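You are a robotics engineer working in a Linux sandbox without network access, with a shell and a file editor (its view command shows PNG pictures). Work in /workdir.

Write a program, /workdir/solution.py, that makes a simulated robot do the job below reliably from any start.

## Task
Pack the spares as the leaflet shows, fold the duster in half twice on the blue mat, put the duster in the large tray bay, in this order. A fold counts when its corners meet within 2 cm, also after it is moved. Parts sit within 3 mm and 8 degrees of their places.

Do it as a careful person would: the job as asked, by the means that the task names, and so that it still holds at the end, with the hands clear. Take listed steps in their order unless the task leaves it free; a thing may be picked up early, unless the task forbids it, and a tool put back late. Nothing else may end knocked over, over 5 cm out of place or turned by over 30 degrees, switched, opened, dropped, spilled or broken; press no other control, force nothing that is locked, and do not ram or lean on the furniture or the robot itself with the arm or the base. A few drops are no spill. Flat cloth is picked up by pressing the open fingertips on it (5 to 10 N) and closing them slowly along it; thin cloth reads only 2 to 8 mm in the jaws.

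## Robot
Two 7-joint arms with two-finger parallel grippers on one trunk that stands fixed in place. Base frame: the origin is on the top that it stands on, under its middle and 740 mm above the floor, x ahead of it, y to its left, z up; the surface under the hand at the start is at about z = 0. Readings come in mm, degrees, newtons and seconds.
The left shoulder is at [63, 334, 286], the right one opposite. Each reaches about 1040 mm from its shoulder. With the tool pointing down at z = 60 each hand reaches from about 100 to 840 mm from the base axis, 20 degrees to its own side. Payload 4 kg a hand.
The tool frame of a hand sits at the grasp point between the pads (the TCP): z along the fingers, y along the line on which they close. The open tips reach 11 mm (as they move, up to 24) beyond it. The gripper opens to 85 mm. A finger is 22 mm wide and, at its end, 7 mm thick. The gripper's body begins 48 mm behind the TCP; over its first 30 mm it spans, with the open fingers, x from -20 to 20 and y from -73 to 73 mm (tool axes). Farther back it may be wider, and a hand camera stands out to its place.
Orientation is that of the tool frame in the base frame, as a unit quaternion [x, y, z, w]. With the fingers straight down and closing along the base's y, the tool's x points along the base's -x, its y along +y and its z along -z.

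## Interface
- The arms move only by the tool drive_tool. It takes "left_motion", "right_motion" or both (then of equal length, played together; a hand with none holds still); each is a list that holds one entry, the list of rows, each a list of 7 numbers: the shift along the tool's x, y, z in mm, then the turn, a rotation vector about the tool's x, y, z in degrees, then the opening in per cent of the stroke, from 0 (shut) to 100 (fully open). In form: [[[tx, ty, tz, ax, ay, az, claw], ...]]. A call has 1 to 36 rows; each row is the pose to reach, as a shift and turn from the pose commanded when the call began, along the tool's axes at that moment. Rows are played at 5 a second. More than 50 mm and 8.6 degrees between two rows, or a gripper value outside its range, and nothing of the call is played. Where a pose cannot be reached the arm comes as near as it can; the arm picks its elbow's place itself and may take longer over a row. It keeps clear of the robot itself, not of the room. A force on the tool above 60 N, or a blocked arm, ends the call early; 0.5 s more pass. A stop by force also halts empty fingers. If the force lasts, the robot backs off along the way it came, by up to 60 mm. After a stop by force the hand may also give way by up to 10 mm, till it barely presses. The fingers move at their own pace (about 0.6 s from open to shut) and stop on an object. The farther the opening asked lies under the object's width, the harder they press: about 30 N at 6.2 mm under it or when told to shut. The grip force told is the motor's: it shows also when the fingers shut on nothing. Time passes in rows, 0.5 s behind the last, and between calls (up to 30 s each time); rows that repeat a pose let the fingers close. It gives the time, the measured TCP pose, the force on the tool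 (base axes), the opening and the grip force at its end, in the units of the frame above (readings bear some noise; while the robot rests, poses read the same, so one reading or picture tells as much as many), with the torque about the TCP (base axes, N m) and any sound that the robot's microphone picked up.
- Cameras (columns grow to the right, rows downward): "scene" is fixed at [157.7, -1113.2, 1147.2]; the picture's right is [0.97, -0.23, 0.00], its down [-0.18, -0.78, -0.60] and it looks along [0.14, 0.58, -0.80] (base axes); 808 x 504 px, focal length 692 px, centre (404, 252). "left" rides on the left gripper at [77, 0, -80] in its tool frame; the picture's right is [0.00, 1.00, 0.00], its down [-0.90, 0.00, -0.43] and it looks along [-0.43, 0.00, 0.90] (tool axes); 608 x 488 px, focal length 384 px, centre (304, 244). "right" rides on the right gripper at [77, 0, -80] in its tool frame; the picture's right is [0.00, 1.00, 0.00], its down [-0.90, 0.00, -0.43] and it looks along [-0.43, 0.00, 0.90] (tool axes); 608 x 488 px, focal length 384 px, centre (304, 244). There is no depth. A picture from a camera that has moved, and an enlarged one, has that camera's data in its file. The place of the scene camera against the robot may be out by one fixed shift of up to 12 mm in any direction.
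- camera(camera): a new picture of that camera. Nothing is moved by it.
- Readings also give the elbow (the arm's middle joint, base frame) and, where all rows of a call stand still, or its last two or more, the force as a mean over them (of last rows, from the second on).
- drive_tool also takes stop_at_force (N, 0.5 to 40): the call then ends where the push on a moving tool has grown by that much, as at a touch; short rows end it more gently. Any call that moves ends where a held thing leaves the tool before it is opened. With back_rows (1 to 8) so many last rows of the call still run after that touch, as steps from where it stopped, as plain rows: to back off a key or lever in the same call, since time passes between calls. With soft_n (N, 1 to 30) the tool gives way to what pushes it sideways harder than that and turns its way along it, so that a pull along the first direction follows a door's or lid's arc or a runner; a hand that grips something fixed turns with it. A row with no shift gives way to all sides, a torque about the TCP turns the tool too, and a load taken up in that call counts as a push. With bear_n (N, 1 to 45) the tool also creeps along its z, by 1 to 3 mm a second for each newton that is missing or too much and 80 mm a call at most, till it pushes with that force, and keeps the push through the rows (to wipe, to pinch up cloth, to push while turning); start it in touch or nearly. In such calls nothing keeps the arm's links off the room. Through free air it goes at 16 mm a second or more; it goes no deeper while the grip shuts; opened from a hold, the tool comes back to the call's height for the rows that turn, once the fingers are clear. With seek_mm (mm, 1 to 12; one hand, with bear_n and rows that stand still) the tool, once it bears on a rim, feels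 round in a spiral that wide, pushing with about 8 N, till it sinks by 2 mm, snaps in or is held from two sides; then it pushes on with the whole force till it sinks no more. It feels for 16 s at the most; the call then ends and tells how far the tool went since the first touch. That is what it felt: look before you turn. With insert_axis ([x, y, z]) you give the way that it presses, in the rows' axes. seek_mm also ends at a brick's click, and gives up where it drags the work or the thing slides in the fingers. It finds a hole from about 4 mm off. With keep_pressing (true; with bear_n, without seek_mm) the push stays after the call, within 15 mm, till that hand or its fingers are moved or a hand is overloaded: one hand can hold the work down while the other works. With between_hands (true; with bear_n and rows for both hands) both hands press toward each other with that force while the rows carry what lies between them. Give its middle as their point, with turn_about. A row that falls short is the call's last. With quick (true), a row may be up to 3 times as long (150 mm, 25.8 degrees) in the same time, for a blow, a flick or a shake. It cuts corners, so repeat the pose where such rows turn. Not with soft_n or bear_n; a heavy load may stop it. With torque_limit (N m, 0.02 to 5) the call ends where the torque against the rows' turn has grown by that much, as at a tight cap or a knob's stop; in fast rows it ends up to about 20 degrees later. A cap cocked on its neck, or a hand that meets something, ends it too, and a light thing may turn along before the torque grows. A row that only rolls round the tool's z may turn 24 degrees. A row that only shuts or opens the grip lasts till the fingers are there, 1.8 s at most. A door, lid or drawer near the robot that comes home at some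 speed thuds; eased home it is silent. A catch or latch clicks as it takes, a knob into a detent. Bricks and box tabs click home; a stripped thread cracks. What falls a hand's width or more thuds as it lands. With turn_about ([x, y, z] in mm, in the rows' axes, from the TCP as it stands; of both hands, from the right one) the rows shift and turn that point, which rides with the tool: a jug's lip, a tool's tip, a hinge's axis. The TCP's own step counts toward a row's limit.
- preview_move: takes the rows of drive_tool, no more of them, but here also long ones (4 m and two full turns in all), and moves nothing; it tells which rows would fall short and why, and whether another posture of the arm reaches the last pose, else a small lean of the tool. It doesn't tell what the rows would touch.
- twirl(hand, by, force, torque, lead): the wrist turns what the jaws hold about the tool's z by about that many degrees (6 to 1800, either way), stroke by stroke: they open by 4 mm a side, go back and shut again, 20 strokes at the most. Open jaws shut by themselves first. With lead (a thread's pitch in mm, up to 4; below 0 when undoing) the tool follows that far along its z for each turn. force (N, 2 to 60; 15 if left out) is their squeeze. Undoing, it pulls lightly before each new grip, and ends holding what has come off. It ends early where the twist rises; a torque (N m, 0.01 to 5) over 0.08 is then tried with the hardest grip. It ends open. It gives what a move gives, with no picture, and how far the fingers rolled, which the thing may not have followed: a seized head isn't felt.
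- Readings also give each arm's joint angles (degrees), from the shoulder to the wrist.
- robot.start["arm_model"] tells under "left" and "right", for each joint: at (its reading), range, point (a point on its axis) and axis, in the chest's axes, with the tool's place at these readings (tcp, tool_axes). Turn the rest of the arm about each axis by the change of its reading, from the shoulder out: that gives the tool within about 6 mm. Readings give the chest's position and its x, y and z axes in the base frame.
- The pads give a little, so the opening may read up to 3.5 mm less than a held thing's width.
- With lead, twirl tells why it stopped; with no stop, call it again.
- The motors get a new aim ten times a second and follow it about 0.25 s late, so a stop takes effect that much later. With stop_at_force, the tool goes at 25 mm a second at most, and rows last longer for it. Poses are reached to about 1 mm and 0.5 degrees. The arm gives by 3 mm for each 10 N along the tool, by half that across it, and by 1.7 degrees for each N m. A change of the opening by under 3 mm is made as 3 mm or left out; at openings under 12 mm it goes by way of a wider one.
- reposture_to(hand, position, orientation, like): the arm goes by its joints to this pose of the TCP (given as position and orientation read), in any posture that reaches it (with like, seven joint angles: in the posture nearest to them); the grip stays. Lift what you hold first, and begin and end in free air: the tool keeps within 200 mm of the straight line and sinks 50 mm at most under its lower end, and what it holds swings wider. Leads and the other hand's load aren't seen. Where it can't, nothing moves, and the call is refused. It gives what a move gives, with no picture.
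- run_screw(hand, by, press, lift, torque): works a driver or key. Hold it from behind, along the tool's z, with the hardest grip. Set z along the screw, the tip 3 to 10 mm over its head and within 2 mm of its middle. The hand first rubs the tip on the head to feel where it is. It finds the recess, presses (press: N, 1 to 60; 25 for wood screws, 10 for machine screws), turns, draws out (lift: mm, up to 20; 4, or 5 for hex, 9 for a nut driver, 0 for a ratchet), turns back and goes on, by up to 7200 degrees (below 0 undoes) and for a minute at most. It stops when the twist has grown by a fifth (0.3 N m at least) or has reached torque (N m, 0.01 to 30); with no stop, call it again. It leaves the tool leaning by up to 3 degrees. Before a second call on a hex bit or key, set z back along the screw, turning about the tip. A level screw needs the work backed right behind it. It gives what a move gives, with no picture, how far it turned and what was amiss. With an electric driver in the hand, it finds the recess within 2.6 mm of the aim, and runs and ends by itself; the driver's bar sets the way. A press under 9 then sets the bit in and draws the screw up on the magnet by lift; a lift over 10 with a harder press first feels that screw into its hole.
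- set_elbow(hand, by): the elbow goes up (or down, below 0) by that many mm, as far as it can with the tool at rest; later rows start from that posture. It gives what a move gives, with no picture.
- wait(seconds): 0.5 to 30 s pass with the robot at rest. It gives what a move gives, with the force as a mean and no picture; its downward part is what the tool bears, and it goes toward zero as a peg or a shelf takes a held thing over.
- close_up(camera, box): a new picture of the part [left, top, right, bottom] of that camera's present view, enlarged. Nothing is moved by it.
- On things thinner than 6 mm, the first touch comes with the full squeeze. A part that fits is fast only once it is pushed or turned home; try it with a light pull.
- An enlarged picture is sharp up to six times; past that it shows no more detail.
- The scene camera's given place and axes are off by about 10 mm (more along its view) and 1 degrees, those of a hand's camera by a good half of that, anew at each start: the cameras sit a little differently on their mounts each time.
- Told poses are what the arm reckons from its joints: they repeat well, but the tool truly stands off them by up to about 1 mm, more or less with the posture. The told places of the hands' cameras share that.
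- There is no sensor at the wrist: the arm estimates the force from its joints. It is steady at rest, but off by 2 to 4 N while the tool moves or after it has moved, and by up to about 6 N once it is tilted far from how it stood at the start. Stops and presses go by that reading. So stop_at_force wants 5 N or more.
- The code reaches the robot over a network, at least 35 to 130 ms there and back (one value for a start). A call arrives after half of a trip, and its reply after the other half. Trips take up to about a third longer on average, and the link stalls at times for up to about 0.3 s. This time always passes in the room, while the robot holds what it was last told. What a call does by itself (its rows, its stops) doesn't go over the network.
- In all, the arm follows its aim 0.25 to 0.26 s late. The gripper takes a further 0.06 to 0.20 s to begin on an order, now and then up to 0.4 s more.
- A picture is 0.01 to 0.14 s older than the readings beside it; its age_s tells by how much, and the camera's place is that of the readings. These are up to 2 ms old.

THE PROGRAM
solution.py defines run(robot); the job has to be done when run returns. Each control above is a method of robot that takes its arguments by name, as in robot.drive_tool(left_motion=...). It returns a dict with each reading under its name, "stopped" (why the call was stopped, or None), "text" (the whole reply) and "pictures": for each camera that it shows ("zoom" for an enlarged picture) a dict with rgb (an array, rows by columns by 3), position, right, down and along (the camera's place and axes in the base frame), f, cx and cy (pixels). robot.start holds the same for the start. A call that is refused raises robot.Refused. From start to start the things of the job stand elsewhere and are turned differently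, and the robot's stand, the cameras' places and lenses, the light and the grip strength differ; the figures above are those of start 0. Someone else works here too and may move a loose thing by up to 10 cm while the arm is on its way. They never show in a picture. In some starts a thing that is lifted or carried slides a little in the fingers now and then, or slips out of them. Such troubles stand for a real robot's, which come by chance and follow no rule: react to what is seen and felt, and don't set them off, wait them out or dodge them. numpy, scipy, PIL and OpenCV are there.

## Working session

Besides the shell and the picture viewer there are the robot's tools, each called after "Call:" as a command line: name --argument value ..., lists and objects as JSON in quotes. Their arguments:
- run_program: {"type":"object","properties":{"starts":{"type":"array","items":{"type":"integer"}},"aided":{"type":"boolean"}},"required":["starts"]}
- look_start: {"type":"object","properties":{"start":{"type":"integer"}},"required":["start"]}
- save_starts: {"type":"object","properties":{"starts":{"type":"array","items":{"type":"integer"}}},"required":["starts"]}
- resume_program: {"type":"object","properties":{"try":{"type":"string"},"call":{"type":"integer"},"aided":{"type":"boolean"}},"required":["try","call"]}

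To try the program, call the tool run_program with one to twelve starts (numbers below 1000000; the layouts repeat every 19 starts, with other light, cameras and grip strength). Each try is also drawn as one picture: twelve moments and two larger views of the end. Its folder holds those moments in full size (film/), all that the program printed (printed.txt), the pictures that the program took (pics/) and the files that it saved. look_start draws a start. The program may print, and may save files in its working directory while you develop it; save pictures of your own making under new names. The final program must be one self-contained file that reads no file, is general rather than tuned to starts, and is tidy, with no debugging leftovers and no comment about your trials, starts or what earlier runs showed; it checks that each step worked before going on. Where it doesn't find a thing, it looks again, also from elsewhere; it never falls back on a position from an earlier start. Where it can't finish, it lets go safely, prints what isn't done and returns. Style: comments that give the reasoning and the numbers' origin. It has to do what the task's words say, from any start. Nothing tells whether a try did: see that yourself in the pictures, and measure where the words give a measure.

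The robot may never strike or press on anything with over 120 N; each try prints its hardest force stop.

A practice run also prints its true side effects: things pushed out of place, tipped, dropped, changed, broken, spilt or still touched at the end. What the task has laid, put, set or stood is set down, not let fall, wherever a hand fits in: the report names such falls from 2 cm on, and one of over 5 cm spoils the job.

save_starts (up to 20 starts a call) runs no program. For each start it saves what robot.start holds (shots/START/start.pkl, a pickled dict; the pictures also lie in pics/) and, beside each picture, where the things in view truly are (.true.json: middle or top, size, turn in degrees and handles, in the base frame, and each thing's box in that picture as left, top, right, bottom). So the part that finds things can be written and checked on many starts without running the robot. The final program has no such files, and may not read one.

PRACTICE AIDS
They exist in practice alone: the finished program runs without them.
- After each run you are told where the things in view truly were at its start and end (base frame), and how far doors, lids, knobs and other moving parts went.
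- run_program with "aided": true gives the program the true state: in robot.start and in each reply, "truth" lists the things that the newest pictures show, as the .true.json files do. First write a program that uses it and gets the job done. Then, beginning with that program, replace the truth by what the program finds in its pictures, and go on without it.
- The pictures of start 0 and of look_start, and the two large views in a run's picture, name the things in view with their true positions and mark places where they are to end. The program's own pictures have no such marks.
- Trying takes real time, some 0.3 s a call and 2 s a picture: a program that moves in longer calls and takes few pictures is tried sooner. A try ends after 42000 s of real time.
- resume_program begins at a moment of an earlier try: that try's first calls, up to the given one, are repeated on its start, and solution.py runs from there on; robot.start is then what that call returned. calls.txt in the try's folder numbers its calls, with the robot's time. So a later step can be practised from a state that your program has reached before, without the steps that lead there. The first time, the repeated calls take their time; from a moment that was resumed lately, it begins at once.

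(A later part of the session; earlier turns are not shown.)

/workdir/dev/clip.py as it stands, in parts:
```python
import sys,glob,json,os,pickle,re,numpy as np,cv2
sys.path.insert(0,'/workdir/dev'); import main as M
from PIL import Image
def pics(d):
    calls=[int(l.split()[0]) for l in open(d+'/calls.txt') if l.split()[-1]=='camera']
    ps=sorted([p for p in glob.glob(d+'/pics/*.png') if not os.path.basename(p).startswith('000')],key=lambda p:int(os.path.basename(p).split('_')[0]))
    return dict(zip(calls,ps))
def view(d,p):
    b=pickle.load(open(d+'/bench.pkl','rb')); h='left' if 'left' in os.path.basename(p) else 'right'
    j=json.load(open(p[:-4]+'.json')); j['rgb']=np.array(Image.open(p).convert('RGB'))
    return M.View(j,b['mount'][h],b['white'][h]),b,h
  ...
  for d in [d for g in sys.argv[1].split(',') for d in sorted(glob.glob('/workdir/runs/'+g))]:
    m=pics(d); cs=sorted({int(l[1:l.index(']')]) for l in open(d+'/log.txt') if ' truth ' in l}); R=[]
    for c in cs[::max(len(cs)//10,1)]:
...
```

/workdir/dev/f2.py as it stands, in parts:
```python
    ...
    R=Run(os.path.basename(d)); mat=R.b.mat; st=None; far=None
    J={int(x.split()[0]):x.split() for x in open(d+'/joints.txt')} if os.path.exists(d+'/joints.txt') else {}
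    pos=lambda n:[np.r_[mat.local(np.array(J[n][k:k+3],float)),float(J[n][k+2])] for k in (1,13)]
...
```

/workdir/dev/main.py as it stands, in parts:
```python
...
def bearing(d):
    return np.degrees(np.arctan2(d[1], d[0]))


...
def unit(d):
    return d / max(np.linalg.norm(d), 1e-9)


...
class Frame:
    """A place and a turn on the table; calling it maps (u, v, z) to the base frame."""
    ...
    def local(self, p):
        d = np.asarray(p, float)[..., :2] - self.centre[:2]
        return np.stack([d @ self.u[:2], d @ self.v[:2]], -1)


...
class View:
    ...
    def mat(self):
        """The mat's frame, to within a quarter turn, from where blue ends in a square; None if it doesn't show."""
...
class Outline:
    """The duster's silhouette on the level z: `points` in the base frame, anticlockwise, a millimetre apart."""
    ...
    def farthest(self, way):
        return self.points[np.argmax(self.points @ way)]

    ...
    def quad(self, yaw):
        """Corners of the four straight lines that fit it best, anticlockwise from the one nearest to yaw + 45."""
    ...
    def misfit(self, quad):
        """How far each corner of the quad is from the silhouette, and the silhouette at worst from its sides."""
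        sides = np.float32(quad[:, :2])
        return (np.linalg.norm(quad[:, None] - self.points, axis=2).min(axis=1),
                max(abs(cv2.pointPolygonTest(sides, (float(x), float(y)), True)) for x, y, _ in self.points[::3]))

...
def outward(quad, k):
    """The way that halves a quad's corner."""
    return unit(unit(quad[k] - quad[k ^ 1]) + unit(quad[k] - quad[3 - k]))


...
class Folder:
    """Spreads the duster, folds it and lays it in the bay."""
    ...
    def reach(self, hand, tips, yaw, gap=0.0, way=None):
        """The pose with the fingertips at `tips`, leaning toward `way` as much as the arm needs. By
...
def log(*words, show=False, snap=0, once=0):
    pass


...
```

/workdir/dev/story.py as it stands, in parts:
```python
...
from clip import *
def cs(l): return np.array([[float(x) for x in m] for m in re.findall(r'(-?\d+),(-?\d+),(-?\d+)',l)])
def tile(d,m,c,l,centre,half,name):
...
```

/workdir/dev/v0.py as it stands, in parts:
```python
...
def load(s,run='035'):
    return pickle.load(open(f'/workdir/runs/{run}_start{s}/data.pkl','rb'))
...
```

```bash
cd /workdir && cat > dev/mid.py <<'EOF'
import sys; sys.path.insert(0,'/workdir/dev')
from clip import *
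def cs(l): return np.array([[float(x) for x in m] for m in re.findall(r'(-?\d+),(-?\d+),(-?\d+)',l)])
R=[]
for d in sorted(glob.glob('runs/19[015789]_*')+glob.glob('runs/20*_*')):
    if not os.path.exists(d+'/joints.txt'): continue
    L=open(d+'/log.txt').read().split('\n'); m=pics(d); num=lambda l:int(l[1:l.index(']')])
    for i in [i for i,l in enumerate(L) if ' FLAT ' in l]:
        seg=L[i:i+14]; g=lambda k:next((l for l in seg if k in l),'')
        F=cs(seg[0]); C=cs(g(' measure '))
        if len(C)<4 or len(F)<4 or d[5:8]<'195': continue
        c=max(k for k in m if k<=num(seg[0]) and 'scene' not in m[k]); v,b,h=view(d,m[c]); mat=M.Frame(*b['mat'])
        o=M.Outline(v,5)
        if o.area<.88*270**2: print('skip',d); continue
        q=o.quad(mat.yaw)
        w=re.findall(r", (\d+), ([\d.]+)\)",g('pinched'))[::-1]; way=[l for l in L[:i] if ' same ' in l or ' flip ' in l or 'unfold' in l]
        if not way: continue
        way=way[-1].split()[-1]; way=-1 if way=='-1' else 1
        for k in (0,1):
            fr=M.Frame((q[k]+q[3-k])/2+35*M.unit(q[1-k]-q[k]),M.bearing(q[k]-q[3-k])); x,y=fr.local(o.points).T
            far,near=(np.median(x[(abs(y)<25)&(s*x>100)]) for s in (1,-1)); lack=max(271-far+near,0); p=(far+near+way*lack/2)/2
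            B,T=(C[0,1],C[1,1]) if k==0 else (C[3,1],C[2,1]); zn,zf=(F[0,2],F[1,2]) if k==0 else (F[3,2],F[2,2])
            H,Tr,zh,zt,dh,dt=(T,B,zf,zn,far-p,p-near) if way>0 else (B,T,zn,zf,p-near,far-p)
            R.append((far-near,d[5:8],d.split('start')[1],'RL'[k],way,dh,dt,zh,zt,int(w[k][0]),float(w[k][1]),H-157,Tr-157))
print('len run start hand way | to held, to trailing | z held, trailing | tcp z, width | after: held half, trailing half')
for r in sorted(R): print('%.0f %s %3s %s %2d | %.0f %.0f | %2d %2d | %d %.1f | %3d %3d'%r, '*'*(r[10]>2.25))
pickle.dump(R,open('tmp/mid.pkl','wb'))
EOF
python3 dev/mid.py
```

```text
len run start hand way | to held, to trailing | z held, trailing | tcp z, width | after: held half, trailing half
245 198  51 L  1 | 116 129 |  1  4 | 29 2.0 |   2   1 
255 197  94 L  1 | 124 132 |  7  4 | 28 3.5 |   1 -15 *
258 198  53 L -1 | 125 132 |  5  4 | 29 6.5 |  -2 -12 *
258 198  49 L -1 | 126 132 |  4  4 | 28 4.8 |  -9 -11 *
258 197  88 R -1 | 126 132 |  9  5 | 30 2.0 | -19  -1 
259 200  96 R -1 | 127 133 |  7  4 | 31 2.9 | -47 -15 *
259 197  87 L -1 | 127 133 |  4 14 | 28 3.5 |  -2 -16 *
260 197  89 R  1 | 127 133 | 20 23 | 29 2.1 | -12  -2 
260 197  88 L -1 | 127 133 |  4  4 | 29 2.0 |   9 -14 
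260 197  87 R -1 | 127 133 |  4  3 | 30 1.9 |  -1 -18 
260 200 105 L -1 | 127 133 | 17 14 | 30 7.5 | -20 -21 *
260 199  59 R  1 | 127 133 |  1 10 | 28 2.0 |  -5  -2 
260 200 101 L -1 | 128 133 | 16 12 | 28 2.0 |  -2  -2 
260 200 103 R -1 | 128 133 |  7 24 | 29 3.5 | -50 -15 *
260 200 105 R -1 | 128 133 |  4 12 | 30 2.0 | -12  -4 
260 200 103 L -1 | 128 133 |  4  4 | 28 4.0 |  -9 -12 *
261 198  54 L -1 | 128 133 |  4  4 | 28 2.0 |  -2   1 
261 198  49 R -1 | 128 133 |  4  8 | 30 6.4 |  -4 -28 *
261 199  58 R  1 | 128 133 |  5 11 | 30 2.9 | -18 -19 *
261 199  61 L -1 | 128 133 | 11  4 | 29 2.1 |   1   0 
261 200 100 L -1 | 128 133 |  4 15 | 28 2.0 |   0 -20 
261 200 101 R -1 | 128 133 |  7  4 | 30 2.0 | -20  -2 
262 197  93 L -1 | 129 133 |  4 13 | 28 3.1 |  -4   0 *
262 200  95 L -1 | 129 133 |  4  4 | 28 2.0 |   6 -11 
262 200  96 L  1 | 129 133 | 21 23 | 28 2.0 | -37 -16 
262 200  97 L  1 | 129 133 |  2  4 | 28 1.9 |  -2  -9 
262 197  88 L  1 | 129 133 |  5  4 | 28 2.0 |   1  -4 
262 200 100 R  1 | 129 133 | 26  5 | 28 3.2 |  -9  -4 *
263 198  53 R -1 | 130 134 |  4 11 | 29 7.5 | -25 -31 *
264 197  94 R  1 | 130 134 |  6  9 | 28 2.5 |  -3  -2 *
264 198  55 L -1 | 130 134 |  4  4 | 28 2.1 |  -5   2 
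264 200  99 L -1 | 130 134 | 19  6 | 28 4.3 |  -7   0 *
264 197  87 R -1 | 131 134 |  4  4 | 30 8.0 | -16 -17 *
265 200 103 R  1 | 131 134 |  1  4 | 28 4.0 |  -5 -21 *
265 200  99 R  1 | 131 134 | 10 23 | 30 3.1 |  -1  -1 *
265 199  66 L -1 | 131 134 |  4  3 | 28 2.0 | -12   0 
265 200  96 L -1 | 131 134 | 19 14 | 28 2.0 |   1  -7 
265 199  65 R -1 | 131 134 |  9  4 | 29 2.0 | -17  -5 
266 198  45 R  1 | 131 134 | 17  5 | 30 2.0 |  -4  -7 
266 197  85 L  1 | 131 134 |  1  4 | 28 2.4 |  -3 -16 *
266 197  86 L  1 | 132 134 |  4  4 | 28 1.9 |  -2  -9 
266 197  91 R -1 | 132 134 | 23  4 | 29 8.0 | -21 -31 *
266 197  90 L -1 | 132 134 | 11  4 | 28 3.5 |  -2   0 *
266 200  99 L  1 | 132 134 | 20  5 | 28 4.0 | -10  -7 *
267 200 106 R  1 | 132 134 |  1 13 | 30 6.8 | -15   4 *
267 199  56 L  1 | 132 134 |  6 13 | 28 2.0 |   1   2 
267 199  62 L  1 | 133 135 | 11  4 | 28 2.0 |  -5  -5 
267 200 106 L  1 | 133 135 | 14 17 | 28 6.5 |   0  -3 *
268 198  52 L -1 | 133 135 |  4  1 | 28 1.9 |  -2   2 
268 200  97 R  1 | 133 135 |  2 12 | 28 1.9 |  -2  -2 
268 197  91 R -1 | 133 135 | 18  9 | 30 2.0 |  -2  -3 
268 197  90 R -1 | 133 135 |  4  8 | 30 4.3 | -17 -27 *
268 200 100 R -1 | 133 135 |  4  2 | 29 3.2 |  -4   3 *
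268 197  91 L -1 | 134 135 |  9 15 | 28 2.0 |   0   0 
269 198  45 L  1 | 134 135 |  1 16 | 28 2.0 |  -1   0 
269 197  91 L -1 | 134 135 |  5 18 | 29 2.0 |  -1  -7 
269 200 104 R  1 | 134 135 |  9 22 | 29 1.9 |  -2 -27 
270 199  66 R -1 | 134 135 |  8  4 | 30 3.2 | -18 -15 *
270 200  96 R  1 | 134 135 | 14  4 | 30 2.0 | -11  -8 
270 199  64 R -1 | 135 135 |  4  4 | 30 9.6 | -20  -3 *
270 198  47 R -1 | 135 135 |  4  2 | 32 2.7 | -13  -3 *
270 200 106 L  1 | 135 135 |  1  4 | 28 2.0 |   1  -2 
270 197  88 R  1 | 135 135 |  1  4 | 30 3.2 |  -6 -21 *
270 199  59 L  1 | 135 135 | 20 10 | 28 4.3 |  15 -15 *
270 199  67 L -1 | 135 135 |  4  4 | 28 2.0 |  -5   2 
270 197  86 R -1 | 135 135 | 19  6 | 29 1.9 |   3   1 
271 197  87 L -1 | 135 135 |  4  6 | 28 3.2 |  -3  -2 *
271 200 104 L  1 | 135 135 |  1  4 | 28 1.9 |  -1   0 
271 198  46 L  1 | 136 136 |  1  4 | 28 2.1 |   3   0 
271 200 103 L  1 | 136 136 |  4  4 | 28 2.0 |  -1  -4 
271 199  58 L  1 | 136 136 |  9 12 | 29 4.9 | -10  -2 *
271 200  95 R -1 | 136 136 |  4  4 | 29 1.7 | -26 -42 
271 198  48 L  1 | 136 136 | 14 19 | 28 4.4 |  -3   3 *
271 197  88 L -1 | 136 136 | 21 21 | 28 2.0 |   0 -19 
272 197  85 R  1 | 136 136 |  1  8 | 30 2.0 |   2   0 
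272 197  94 L  1 | 136 136 | 17 16 | 28 2.0 |  -8   0 
272 197  90 L -1 | 136 136 |  4 18 | 28 2.0 |  -9  -4 
272 197  93 R -1 | 136 136 |  4 14 | 29 1.9 |   0  -8 
272 197  94 R  1 | 136 136 |  1  4 | 30 2.0 |   1  -7 
272 200  99 R -1 | 136 136 |  5 14 | 30 1.9 |  -9  -5 
272 198  44 R -1 | 136 136 |  5  3 | 30 2.5 | -18 -17 *
272 198  44 L -1 | 136 136 |  4  3 | 29 2.0 |  -1   1 
273 200  98 L  1 | 136 136 | 18 17 | 28 2.0 |  -1   0 
273 198  47 L -1 | 136 136 | 28  4 | 28 2.0 |  -1   1 
273 199  65 L -1 | 136 136 | 13 18 | 28 2.5 |  -4   1 *
273 200  98 R  1 | 137 137 | 12  4 | 28 2.9 |  -3  -7 *
273 197  89 R -1 | 137 137 | 17 12 | 30 2.1 |  -5   2 
273 197  90 R -1 | 137 137 | 19  8 | 30 3.9 | -39 -47 *
273 197  89 R -1 | 137 137 |  4 22 | 30 2.1 |  -5 -12 
273 198  48 R  1 | 137 137 | 11  7 | 30 1.9 |  -6 -11 
273 199  64 L -1 | 137 137 | 18 15 | 28 2.9 |   1  -1 *
274 200 100 L  1 | 137 137 |  9  7 | 28 4.0 |  -2   1 *
274 198  51 R  1 | 137 137 |  2  4 | 29 2.0 |   2  -2 
274 197  89 L -1 | 137 137 | 24  4 | 29 3.6 |   1   0 *
274 199  67 R -1 | 137 137 | 12  4 | 30 7.1 |   9 -23 *
274 197  89 L  1 | 137 137 | 17 20 | 28 2.1 |  -6  -2 
274 197  89 L -1 | 137 137 | 16 15 | 29 2.1 |   1  -1 
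274 197  86 L -1 | 137 137 | 15  1 | 28 3.1 | -20  -2 *
274 197  88 R -1 | 137 137 |  4 11 | 30 4.0 |  -6 -15 *
274 197  94 R  1 | 137 137 | 12  9 | 30 2.0 |  -8  -8 
274 197  88 L  1 | 137 137 | 11 21 | 28 2.0 |   0   2 
274 199  61 R -1 | 137 137 |  9  3 | 30 2.1 |  -5   1 
274 197  86 R  1 | 137 137 |  6  4 | 31 4.3 |   2 -14 *
274 199  62 R  1 | 137 137 |  6  9 | 28 2.0 |  -7 -12 
274 199  56 R  1 | 137 137 |  1  4 | 30 6.6 |   0 -14 *
275 197  88 R  1 | 137 137 | 14 22 | 30 6.4 | -22  14 *
275 197  94 L  1 | 137 137 |  4  4 | 28 2.0 | -14  10 
275 198  54 R -1 | 138 138 | 12  4 | 30 2.0 |  -1   0 
275 198  52 R -1 | 138 138 |  4  1 | 30 1.9 |   0   2 
276 200 106 R  1 | 138 138 |  9 15 | 30 6.5 | -15 -24 *
277 198  55 R -1 | 138 138 |  4  7 | 30 2.1 |   8 -15 
278 198  46 R  1 | 139 139 |  9  4 | 29 2.1 |  -5  -5 
```

```bash
cd /workdir && cat > dev/mid2.py <<'EOF'
import sys; sys.path.insert(0,'/workdir/dev')
from clip import *
def cs(l): return np.array([[float(x) for x in m] for m in re.findall(r'(-?\d+),(-?\d+),(-?\d+)',l)])
R=[];E=[[],[],[],[]]
for d in sorted(glob.glob('runs/19[789]_*')+glob.glob('runs/20*_*')):
    L=open(d+'/log.txt').read().split('\n'); m=pics(d); num=lambda l:int(l[1:l.index(']')])
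    J={int(l.split()[0]):[float(x) for x in l.replace('|',' ').replace(':',' ').split()[1:]] for l in open(d+'/joints.txt')}
    for i in [i for i,l in enumerate(L) if ' FLAT ' in l]:
        seg=L[i:i+14]; g=lambda k:next((l for l in seg if k in l),'')
        F=cs(seg[0]); C=cs(g(' measure '))
        if len(C)<4 or len(F)<4: continue
        c=max(k for k in m if k<=num(seg[0]) and 'scene' not in m[k]); v,b,h=view(d,m[c]); mat=M.Frame(*b['mat'])
        o=M.Outline(v,5); q=o.quad(mat.yaw)
        for k,f in zip((3,0,1,2),F):
            if f[2]<=5 and o.misfit(q)[0][k]<4: E[k].append(mat.local(o.farthest(M.outward(q,k)))-f[:2])
        w=re.findall(r", (\d+), ([\d.]+)\)",g('pinched'))[::-1]; n=num(g('pinched'))
        for k in (0,1):
            a,bb=(F[0],F[1]) if k==0 else (F[3],F[2]); P=mat.local(J[n][10:13] if k==0 else J[n][:3]); P0=mat.local(J[n-1][10:13] if k==0 else J[n-1][:3])
            mR,mL=(F[0]+F[1])[:2]/2,(F[2]+F[3])[:2]/2; fr=M.Frame(mL,M.bearing(mR-mL)); p=fr.local(P)
            B,T=(C[0,1],C[1,1]) if k==0 else (C[3,1],C[2,1])
            R.append(('RL'[k],p[1],d[5:8],d.split('start')[1],np.linalg.norm(a-bb),a[2],bb[2],p[0] if k else np.linalg.norm(mR-mL)-p[0],*(P-P0),*P,fr.yaw,mat.centre[0],int(w[k][0]),float(w[k][1]),B-157,T-157))
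for k in range(4): print(k,len(E[k]),np.median(E[k],0).round(1),np.std(E[k],0).round(1))
print('hand off | len znear zfar | inset | drift | place yaw stand | z w | B T')
for r in sorted(R):
    if r[4]>266: print('%s %4.1f %s %3s | %.0f %2d %2d | %2.0f | %4.1f %4.1f | %4.0f %3.0f %2.0f %3.0f | %d %.1f | %3d %3d'%r, '*'*(r[-3]>2.25))
EOF
python3 dev/mid2.py
```

```text
0 12 [-1.5 -0.7] [1.7 3.8]
1 10 [ 1.5 -0.1] [2.6 6.2]
2 16 [0.9 2.6] [3.7 2.6]
3 19 [-1.2  1.8] [3.3 2.1]
hand off | len znear zfar | inset | drift | place yaw stand | z w | B T
L -5.6 199  59 | 272 10 20 | 28 |  0.7 -2.1 |  -60  73 -0 157 | 28 4.3 | -15  15 *
L -5.3 198  48 | 270 19 14 | 36 |  1.4  0.0 |  -78  66 -3 125 | 28 4.4 |   3  -3 *
L -4.6 199  56 | 270 13  6 | 29 |  0.7  0.7 |  -73  70 -2 122 | 28 2.0 |   2   1 
L -4.1 198  52 | 272  4  1 | 31 |  1.4 -1.4 |  -44  74 -2 121 | 28 1.9 |  -2   2 
L -2.7 197  85 | 271  4  1 | 34 |  0.0  0.0 |  -71  71 -0 124 | 28 2.4 | -16  -3 *
L -2.0 199  64 | 270 18 15 | 34 |  0.7 -0.7 |  -71  51 -0 121 | 28 2.9 |   1  -1 *
L -1.9 199  62 | 270  4 11 | 34 |  1.4 -0.0 |  -73  78 -1 159 | 28 2.0 |  -5  -5 
L -1.9 199  65 | 273 13 18 | 42 |  1.4 -1.4 |  -62  50  1 159 | 28 2.5 |  -4   1 *
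L -1.6 200 103 | 270  4  4 | 36 |  0.7 -0.7 |  -68  59  3 161 | 28 2.0 |  -4  -1 
L -1.3 197  88 | 272  4  5 | 37 |  1.4 -0.0 |  -83  70 -2 125 | 28 2.0 |  -4   1 
L -1.3 197  88 | 271 21 11 | 34 |  1.4 -1.4 |  -63  58  3 125 | 28 2.0 |   2   0 
L -1.2 198  46 | 272  4  1 | 32 |  0.7  0.7 |  -66  76 -5 158 | 28 2.1 |   0   3 
L -1.0 197  89 | 267 20 17 | 29 |  0.7 -0.7 |  -64  56  5 123 | 28 2.1 |  -2  -6 
L -0.2 198  45 | 274 16  1 | 31 |  1.4 -1.4 |  -72  85 -4 126 | 28 2.0 |   0  -1 
L -0.0 199  67 | 270  4  4 | 27 |  0.7 -0.7 |  -59  58  1 122 | 28 2.0 |  -5   2 
L -0.0 197  87 | 274  4  6 | 32 |  0.7 -0.7 |  -77  55  2 123 | 28 3.2 |  -3  -2 *
L  0.7 197  90 | 275 11  4 | 34 |  1.4 -1.4 |  -71  54  0 124 | 28 3.5 |  -2   0 *
L  0.7 198  44 | 272  4  3 | 41 |  1.4 -1.4 |  -73  57 -0 161 | 29 2.0 |  -1   1 
L  0.7 200 106 | 272  4  1 | 34 |  0.7 -0.7 |  -84  85 -4 125 | 28 2.0 |  -2   1 
L  0.9 197  94 | 270 16 17 | 32 |  0.7 -0.7 |  -81  77  0 126 | 28 2.0 |   0  -8 
L  1.2 200 100 | 270  7  9 | 35 |  0.7 -0.7 |  -58  97  0 158 | 28 4.0 |   1  -2 *
L  1.8 197  90 | 268  4 18 | 37 |  0.7 -0.7 |  -59  53  1 124 | 28 2.0 |  -9  -4 
L  1.9 199  58 | 266 12  9 | 33 |  0.0  0.0 |  -93  97 -4 124 | 29 4.9 |  -2 -10 *
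L  2.1 200  96 | 268 19 14 | 29 |  0.7 -0.7 |  -70  57  2 122 | 28 2.0 |   1  -7 
L  2.1 197  89 | 271 16 15 | 32 |  1.4  0.0 |  -77  54 -0 123 | 29 2.1 |   1  -1 
L  2.4 197  91 | 269  9 15 | 38 |  0.7 -0.7 |  -77  59  0 125 | 28 2.0 |   0   0 
L  2.5 197  94 | 275  4  4 | 39 |  0.0  0.0 |  -68  86  2 126 | 28 2.0 |  10 -14 
L  2.6 200  98 | 270 17 18 | 30 |  1.4  1.4 |  -55  74  2 162 | 28 2.0 |   0  -1 
R -5.2 197  90 | 267 19  8 | 26 | -1.4 -1.4 |  137  49  0 124 | 30 3.9 | -39 -47 *
R -4.8 200 101 | 272  7  4 | 19 | -0.7 -0.7 |  120  38 -4 160 | 30 2.0 | -20  -2 
R -4.6 198  47 | 271  4  2 | 30 |  0.7 -0.7 |  121  61  3 120 | 32 2.7 | -13  -3 *
R -4.2 197  86 | 266 19  6 | 31 | -0.7  2.1 |  101  95  1 123 | 29 1.9 |   3   1 
R -4.2 199  64 | 274  4  4 | 27 |  0.0  0.0 |  130  47 -0 121 | 30 9.6 | -20  -3 *
R -4.2 199  58 | 267 11  5 | 26 | -0.7 -2.1 |  110  76 -4 124 | 30 2.9 | -19 -18 *
R -3.8 198  54 | 275 12  4 | 29 | -0.7  0.7 |  130  51 -2 120 | 30 2.0 |  -1   0 
R -3.6 200 105 | 268  4 12 | 27 |  0.0  0.0 |  118  48 -1 123 | 30 2.0 | -12  -4 
R -2.9 197  85 | 276  8  1 | 30 |  0.0  0.0 |  132  69 -0 124 | 30 2.0 |   0   2 
R -2.7 198  52 | 275  4  1 | 34 | -0.7 -0.7 |  161  68 -2 121 | 30 1.9 |   0   2 
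R -2.7 197  86 | 275  4  6 | 25 | -1.4 -1.4 |  120  49 -1 123 | 31 4.3 | -14   2 *
R -1.5 199  65 | 268  9  4 | 30 | -0.7  0.7 |  134  55  1 159 | 29 2.0 | -17  -5 
R -1.5 199  56 | 278  4  1 | 25 |  0.0  0.0 |  128  66 -2 122 | 30 6.6 | -14   0 *
R -1.3 200 103 | 269  4  1 | 27 | -0.7  0.7 |  136  71  3 161 | 28 4.0 | -21  -5 *
R -1.0 200  99 | 268 23 10 | 29 |  0.0  0.0 |  132  72  1 124 | 30 3.1 |  -1  -1 *
R -0.8 198  48 | 278  7 11 | 26 |  0.7  0.7 |  127  59 -3 125 | 30 1.9 | -11  -6 
R -0.6 199  61 | 275  9  3 | 26 |  0.0 -1.4 |  129  63  3 125 | 30 2.1 |  -5   1 
R -0.5 198  51 | 274  4  2 | 32 | -0.7 -0.7 |  153 102 -3 122 | 29 2.0 |  -2   2 
R  0.1 200  95 | 269  4  4 | 24 |  0.7  0.7 |  128  59  0 161 | 29 1.7 | -26 -42 
R  0.7 197  90 | 274  4  8 | 23 |  0.0  0.0 |  148  54  1 124 | 30 4.3 | -17 -27 *
R  1.6 199  66 | 274  8  4 | 20 |  0.7  0.7 |  124  58 -1 126 | 30 3.2 | -18 -15 *
R  1.6 197  94 | 273  9 12 | 24 |  0.7 -0.7 |  122  59 -2 126 | 30 2.0 |  -8  -8 
R  1.6 197  94 | 272  4  1 | 27 |  0.0  0.0 |  126  79  0 126 | 30 2.0 |  -7   1 
R  3.0 199  62 | 268  9  6 | 40 |  0.7  2.1 |  116  80 -1 159 | 28 2.0 | -12  -7 
R  3.2 200  99 | 270  5 14 | 24 |  0.7  0.7 |   93  50  2 124 | 30 1.9 |  -9  -5 
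R  3.7 197  93 | 267  4 14 | 32 |  0.7  0.7 |  131  57 -1 157 | 29 1.9 |   0  -8 
R  3.8 200 106 | 270 15  9 | 33 | -0.7  2.1 |  135  78 -0 125 | 30 6.5 | -24 -15 *
R  3.8 197  88 | 270  4 11 | 32 |  0.7  2.1 |  144  71  2 125 | 30 4.0 |  -6 -15 *
R  3.9 200  98 | 270  4 12 | 28 |  0.7 -0.7 |  150  83  2 162 | 28 2.9 |  -7  -3 *
R  3.9 198  44 | 275  5  3 | 34 |  0.0  0.0 |  127  59 -0 161 | 30 2.5 | -18 -17 *
R  4.1 198  46 | 274  4  9 | 34 |  0.7  0.7 |  134  64 -5 158 | 29 2.1 |  -5  -5 
R  4.2 197  88 | 268  9  5 | 26 | -0.7 -0.7 |  121  61  0 125 | 30 2.0 | -19  -1 
R  4.4 197  91 | 269 23  4 | 23 | -0.7  0.7 |  130  61  0 125 | 29 8.0 | -21 -31 *
R  5.3 198  49 | 267  4  8 | 27 |  0.0  2.8 |  145  58 -3 122 | 30 6.4 |  -4 -28 *
R  5.3 197  88 | 271  4  1 | 30 |  0.7  3.5 |  143  74  3 125 | 30 3.2 | -21  -6 *
R  5.3 197  89 | 269  4 22 | 26 |  1.4  1.4 |  132  56 -0 123 | 30 2.1 |  -5 -12 
R  5.6 198  55 | 274  4  7 | 31 |  1.4  1.4 |  127  61 -2 160 | 30 2.1 |   8 -15 
R  7.0 200 100 | 274  4  2 | 33 |  0.0  0.0 |  131  66 -1 158 | 29 3.2 |  -4   3 *
```

```bash
cd /workdir && python3 - <<'EOF'
import pickle,glob,numpy as np
from scipy.spatial.transform import Rotation as R
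np.set_printoptions(precision=1,suppress=True)
s=pickle.load(open(sorted(glob.glob('shots/*/start.pkl'))[0],'rb'))
m=s['arm_model']['right']; print(m.keys() if isinstance(m,dict) else m)
J=m['joints'] if 'joints' in m else m
for j in J: print(j)
print(m['tcp'])
EOF
for s in 95 96 104; do n=$(grep -A3 " FLAT " runs/200_start$s/log.txt | grep pinched | head -1 | sed -E 's/^\[([0-9]+).*/\1/'); grep "^$n " runs/200_start$s/joints.txt; done; cat runs/200_*/joints.txt | awk '{print $21}' | sort -n | uniq -c | tail -6;  grep -E "corner|HALF|evened|taken|turned|drawn|APART|no stroke|smoothed" runs/200_start100/log.txt | tail -14| cut -c1-140
```

```text
dict_keys(['at', 'range', 'point', 'axis', 'slides', 'tcp', 'tool_axes'])
at
range
point
axis
slides
tcp
tool_axes
[487.5, -517.9, -13.2]
158 150 -107 28 : 79 41 0 107 0 32 -34 | 293 -252 29 : 9 31 -4 141 -14 12 -45
123 112 -75 28 : 75 39 -10 114 14 28 -50 | 260 -221 31 : -3 34 -18 140 -13 16 -44
309 119 -64 28 : 66 40 -23 115 31 30 -70 | 272 -200 29 : 11 32 -18 140 23 12 -90
     36 138
     26 139
    141 140
    180 141
    122 142
     32 143
[418]   evened 0 [ 7.6 -0.8] 175,153,9 159,145,28 -100,157,18 -97,157,4 |275
[422]   corner 0 [174.7 156.5] [160.1 152.1] [172.1 152.6] 175,153,9 159,145,28 -100,157,18 -97,157,4 |275
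[424]   corner 1 [-102.1  163.9] [-98.8 158.9] [-101.7  156.9] 175,153,9 159,145,28 -100,157,18 -97,157,4 |275
[424]  HALF [11.7  0.8  0.5 -0.1]
[431]   taken 61 11.6 6 143,132,5 128,142,23 -100,157,18 -98,157,4 |245
[437]   turned 35 -93,154,35 -103,156,4 -103,159,12 -98,158,4 |33
[441]   smoothed -93,154,35 -103,156,4 -103,159,12 -98,158,4 |33
[445]   smoothed -93,154,35 -103,156,4 -103,159,12 -98,158,4 |33
[447]   corner 1 [-102.1  163.9] [-111.   165.6] [-124.6  135.8] -109,165,16 -102,152,4 -104,159,9 -99,158,4 |19
[452]   drawn [ 7.5 -2.4] -105,165,17 -101,152,4 -104,159,10 -99,157,4 |19
[454]   corner 1 [-102.1  163.9] [-109.2  163.9] [-123.1  136.3] -105,165,17 -101,152,4 -104,159,10 -99,157,4 |19
[459]   drawn [ 6.  -0.8] -102,165,17 -101,152,4 -104,159,11 -99,157,4 |18
[461]   corner 1 [-102.1  163.9] [-106.   164.4] [-121.1  138.2] -102,165,17 -101,152,4 -104,159,11 -99,157,4 |18
[461]  APART left 5.52 27.47 -102,165,17 -101,152,4 -104,159,11 -99,157,4 |18
```

```bash
cd /workdir && python3 - <<'EOF'
import pickle,glob,numpy as np
from scipy.spatial.transform import Rotation as R
np.set_printoptions(precision=1,suppress=True)
s=pickle.load(open(sorted(glob.glob('shots/*/start.pkl'))[0],'rb'))
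m=s['arm_model']['right']
for k in ('at','range','point'): print(k,np.array(m[k]).tolist())
P=np.array(m['point']);A=np.array(m['axis'])
def meet(i,j):
    t=np.linalg.lstsq(np.c_[A[i],-A[j]],P[j]-P[i],rcond=None)[0]; return P[i]+t[0]*A[i]
S=meet(0,1); W=meet(6,5); print(S,W,np.array(m['tcp'])-W)
for q in (138,140,141,142,143,144,145,147):
    w=P[3]+R.from_rotvec(A[3]*(q-m['at'][3]),degrees=True).apply(W-P[3]); print(q,np.linalg.norm(w-S))
EOF
```

```text
at [3.37, 26.39, 42.18, 84.65, -17.88, 75.79, -139.82]
range [[-175.0, 175.0], [-126.0, 126.0], [-175.0, 175.0], [2.0, 145.0], [-175.0, 175.0], [-117.0, 117.0], [-175.0, 175.0]]
point [[60.0, -330.0, -128.3], [60.3, -335.4, 0.0], [154.0, -336.2, 188.5], [250.9, -325.8, 375.0], [408.8, -451.4, 322.2], [487.3, -517.6, 296.3], [487.5, -517.7, 128.8]]
[  60. -330.    0.] [ 487.4 -517.5  296.3] [   0.1   -0.4 -309.5]
138 287.6362383437391
140 276.6639392434808
141 271.1784300954082
142 265.69569159325454
143 260.2176216822661
144 254.74624396420683
145 249.2837205016566
147 238.39466440025583
```

```bash
cd /workdir && cat > dev/mid3.py <<'EOF'
import sys; sys.path.insert(0,'/workdir/dev')
from clip import *
import types
def cs(l): return np.array([[float(x) for x in m] for m in re.findall(r'(-?\d+),(-?\d+),(-?\d+)',l)])
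R=[]
for d in sorted(glob.glob('runs/19[015789]_*')+glob.glob('runs/20*_*')):
    if not os.path.exists(d+'/bench.pkl'): continue
    L=open(d+'/log.txt').read().split('\n'); b=pickle.load(open(d+'/bench.pkl','rb'))
    if not b.get('mat'): continue
    mat=M.Frame(*b['mat'])
    for i in [i for i,l in enumerate(L) if ' FLAT ' in l]:
        seg=L[i:i+14]; g=lambda k:next((l for l in seg if k in l),'')
        F=cs(seg[0]); C=cs(g(' measure '))
        if len(C)<4 or len(F)<4: continue
        w=re.findall(r", (\d+), ([\d.]+)\)",g('pinched'))[::-1]
        mR,mL=(F[0]+F[1])[:2]/2,(F[2]+F[3])[:2]/2; p=mR+35*M.unit(mL-mR)
        lean=np.linalg.norm(M.Folder.reach(None,'right',mat(*p,5),mat.yaw+180+M.bearing(mR-mL),45).lean)
        R.append((lean,d[5:8],d.split('start')[1],*p,float(w[0][1]),C[0,1]-157,C[1,1]-157,float(w[1][1]),C[3,1]-157,C[2,1]-157))
A=np.array([(r[0],*r[5:]) for r in R])
ok=lambda B,T:(abs(B-T)<=10)&(np.minimum(B,T)>=-13)
for lo,hi in ((0,1),(1,7),(7,11),(11,15),(15,40)):
    a=A[(A[:,0]>=lo)&(A[:,0]<hi)]; print('lean',lo,hi,'n',len(a),'R jam',(a[:,1]>2.25).sum(),'R ok',ok(a[:,2],a[:,3]).sum(),'| L jam',(a[:,4]>2.25).sum(),'L ok',ok(a[:,5],a[:,6]).sum())
for r in sorted(R)[:40]: print('%4.1f %s %3s %4.0f %3.0f | %.1f %3d %3d | %.1f %3d %3d'%r)
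EOF
python3 dev/mid3.py; grep -h "" runs/200_*/joints.txt | awk '$21==143 {print $14,$15,$16, sqrt(($14-63)^2+($15+334)^2)}' | head -12
```

```text
lean 0 1 n 9 R jam 5 R ok 7 | L jam 3 L ok 6
lean 1 7 n 16 R jam 7 R ok 7 | L jam 7 L ok 12
lean 7 11 n 15 R jam 6 R ok 8 | L jam 7 L ok 10
lean 11 15 n 16 R jam 9 R ok 7 | L jam 5 L ok 14
lean 15 40 n 26 R jam 12 R ok 8 | L jam 13 L ok 17
 0.0 190  51  136 109 | 4.8   2 -20 | 2.0  -6  -8
 0.0 197  86   97 100 | 1.9   3   1 | 3.1 -20  -2
 0.0 197  94  127  92 | 2.5  -2  -3 | 2.0  10 -14
 0.0 198  51  150 102 | 2.0  -2   2 | 2.0   1   2
 0.0 199  59  134  77 | 2.0  -2  -5 | 4.3 -15  15
 0.0 200 100  138  96 | 3.2  -4  -9 | 4.0   1  -2
 0.0 200  98  144  79 | 2.9  -7  -3 | 2.0   0  -1
 0.5 199  62  121  77 | 2.0 -12  -7 | 2.0  -5  -5
 0.5 200 103  128  72 | 4.0 -21  -5 | 2.0  -4  -1
 1.0 190  44  119  74 | 2.0  -8   3 | 2.0 -15   1
 1.0 190  46  132  71 | 3.8 -15  -8 | 4.9  -6 -12
 1.5 191  60  123  72 | 4.4  -1   3 | 4.4   1   2
 2.0 200  97  132  68 | 1.9  -2  -2 | 1.9  -9  -2
 2.5 190  55  138  61 | 3.2  -4 -19 | 2.8 -15  17
 3.0 195  82  125  66 | 2.0  -1   2 | 2.0   0  -1
 3.0 200 104  116  89 | 1.9 -27  -2 | 1.9   0  -1
 5.5 191  59  134  60 | 8.9 -28   1 | 5.6   2   0
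 5.5 191  62  128  60 | 2.0  11 -12 | 2.0  -5   0
 5.5 191  65  114  67 | 2.0  -4   0 | 4.8  -9  -7
 5.5 198  46  133  60 | 2.1  -5  -5 | 2.1   0   3
 5.5 200 100  129  59 | 3.2  -4   3 | 2.0   0 -20
 6.0 198  52  160  71 | 1.9   0   2 | 1.9  -2   2
 6.5 191  62  131  54 | 7.2  -9 -33 | 7.5 -12 -15
 6.5 198  44  126  56 | 2.5 -18 -17 | 2.0  -1   1
 6.5 199  65  129  56 | 2.0 -17  -5 | 2.5  -4   1
 7.0 200 103  131  52 | 3.5 -50 -15 | 4.0  -9 -12
 7.0 200  95  118  58 | 1.7 -26 -42 | 2.0   6 -11
 7.5 198  55  123  55 | 2.1   8 -15 | 2.1  -5   2
 7.5 200 106  133  74 | 6.5 -24 -15 | 6.5  -3   0
 7.5 191  65  121  59 | 3.9 -14 -26 | 4.8 -15   1
 8.0 197  89  131  73 | 2.1  -2 -12 | 2.1  -2  -6
 8.0 197  88  138  69 | 3.2 -21  -6 | 2.0   2   0
 8.0 197  93  128  53 | 1.9   0  -8 | 3.1  -4   0
 8.5 191  63  120  53 | 2.1  -8  -8 | 2.1   1  -3
 8.5 197  88  141  67 | 4.0  -6 -15 | 2.0   9 -14
 8.5 197  94  118  78 | 2.0  -7   1 | 2.0   0  -8
 9.5 200  99  126  73 | 3.1  -1  -1 | 4.0  -7 -10
10.5 191  59  111  56 | 2.0  -6   2 | 4.0  -3  -2
10.5 191  63  130  42 | 2.1 -11  -2 | 2.1  13 -14
10.5 197  85  128  72 | 2.0   0   2 | 2.4 -16  -3
16 -116 45 223.009
16 -116 45 223.009
16 -117 27 222.032
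16 -117 27 222.032
16 -117 27 222.032
17 -117 29 221.822
38 -125 44 210.49
38 -125 44 210.49
38 -124 36 211.483
38 -125 36 210.49
38 -125 27 210.49
38 -126 29 209.497
```

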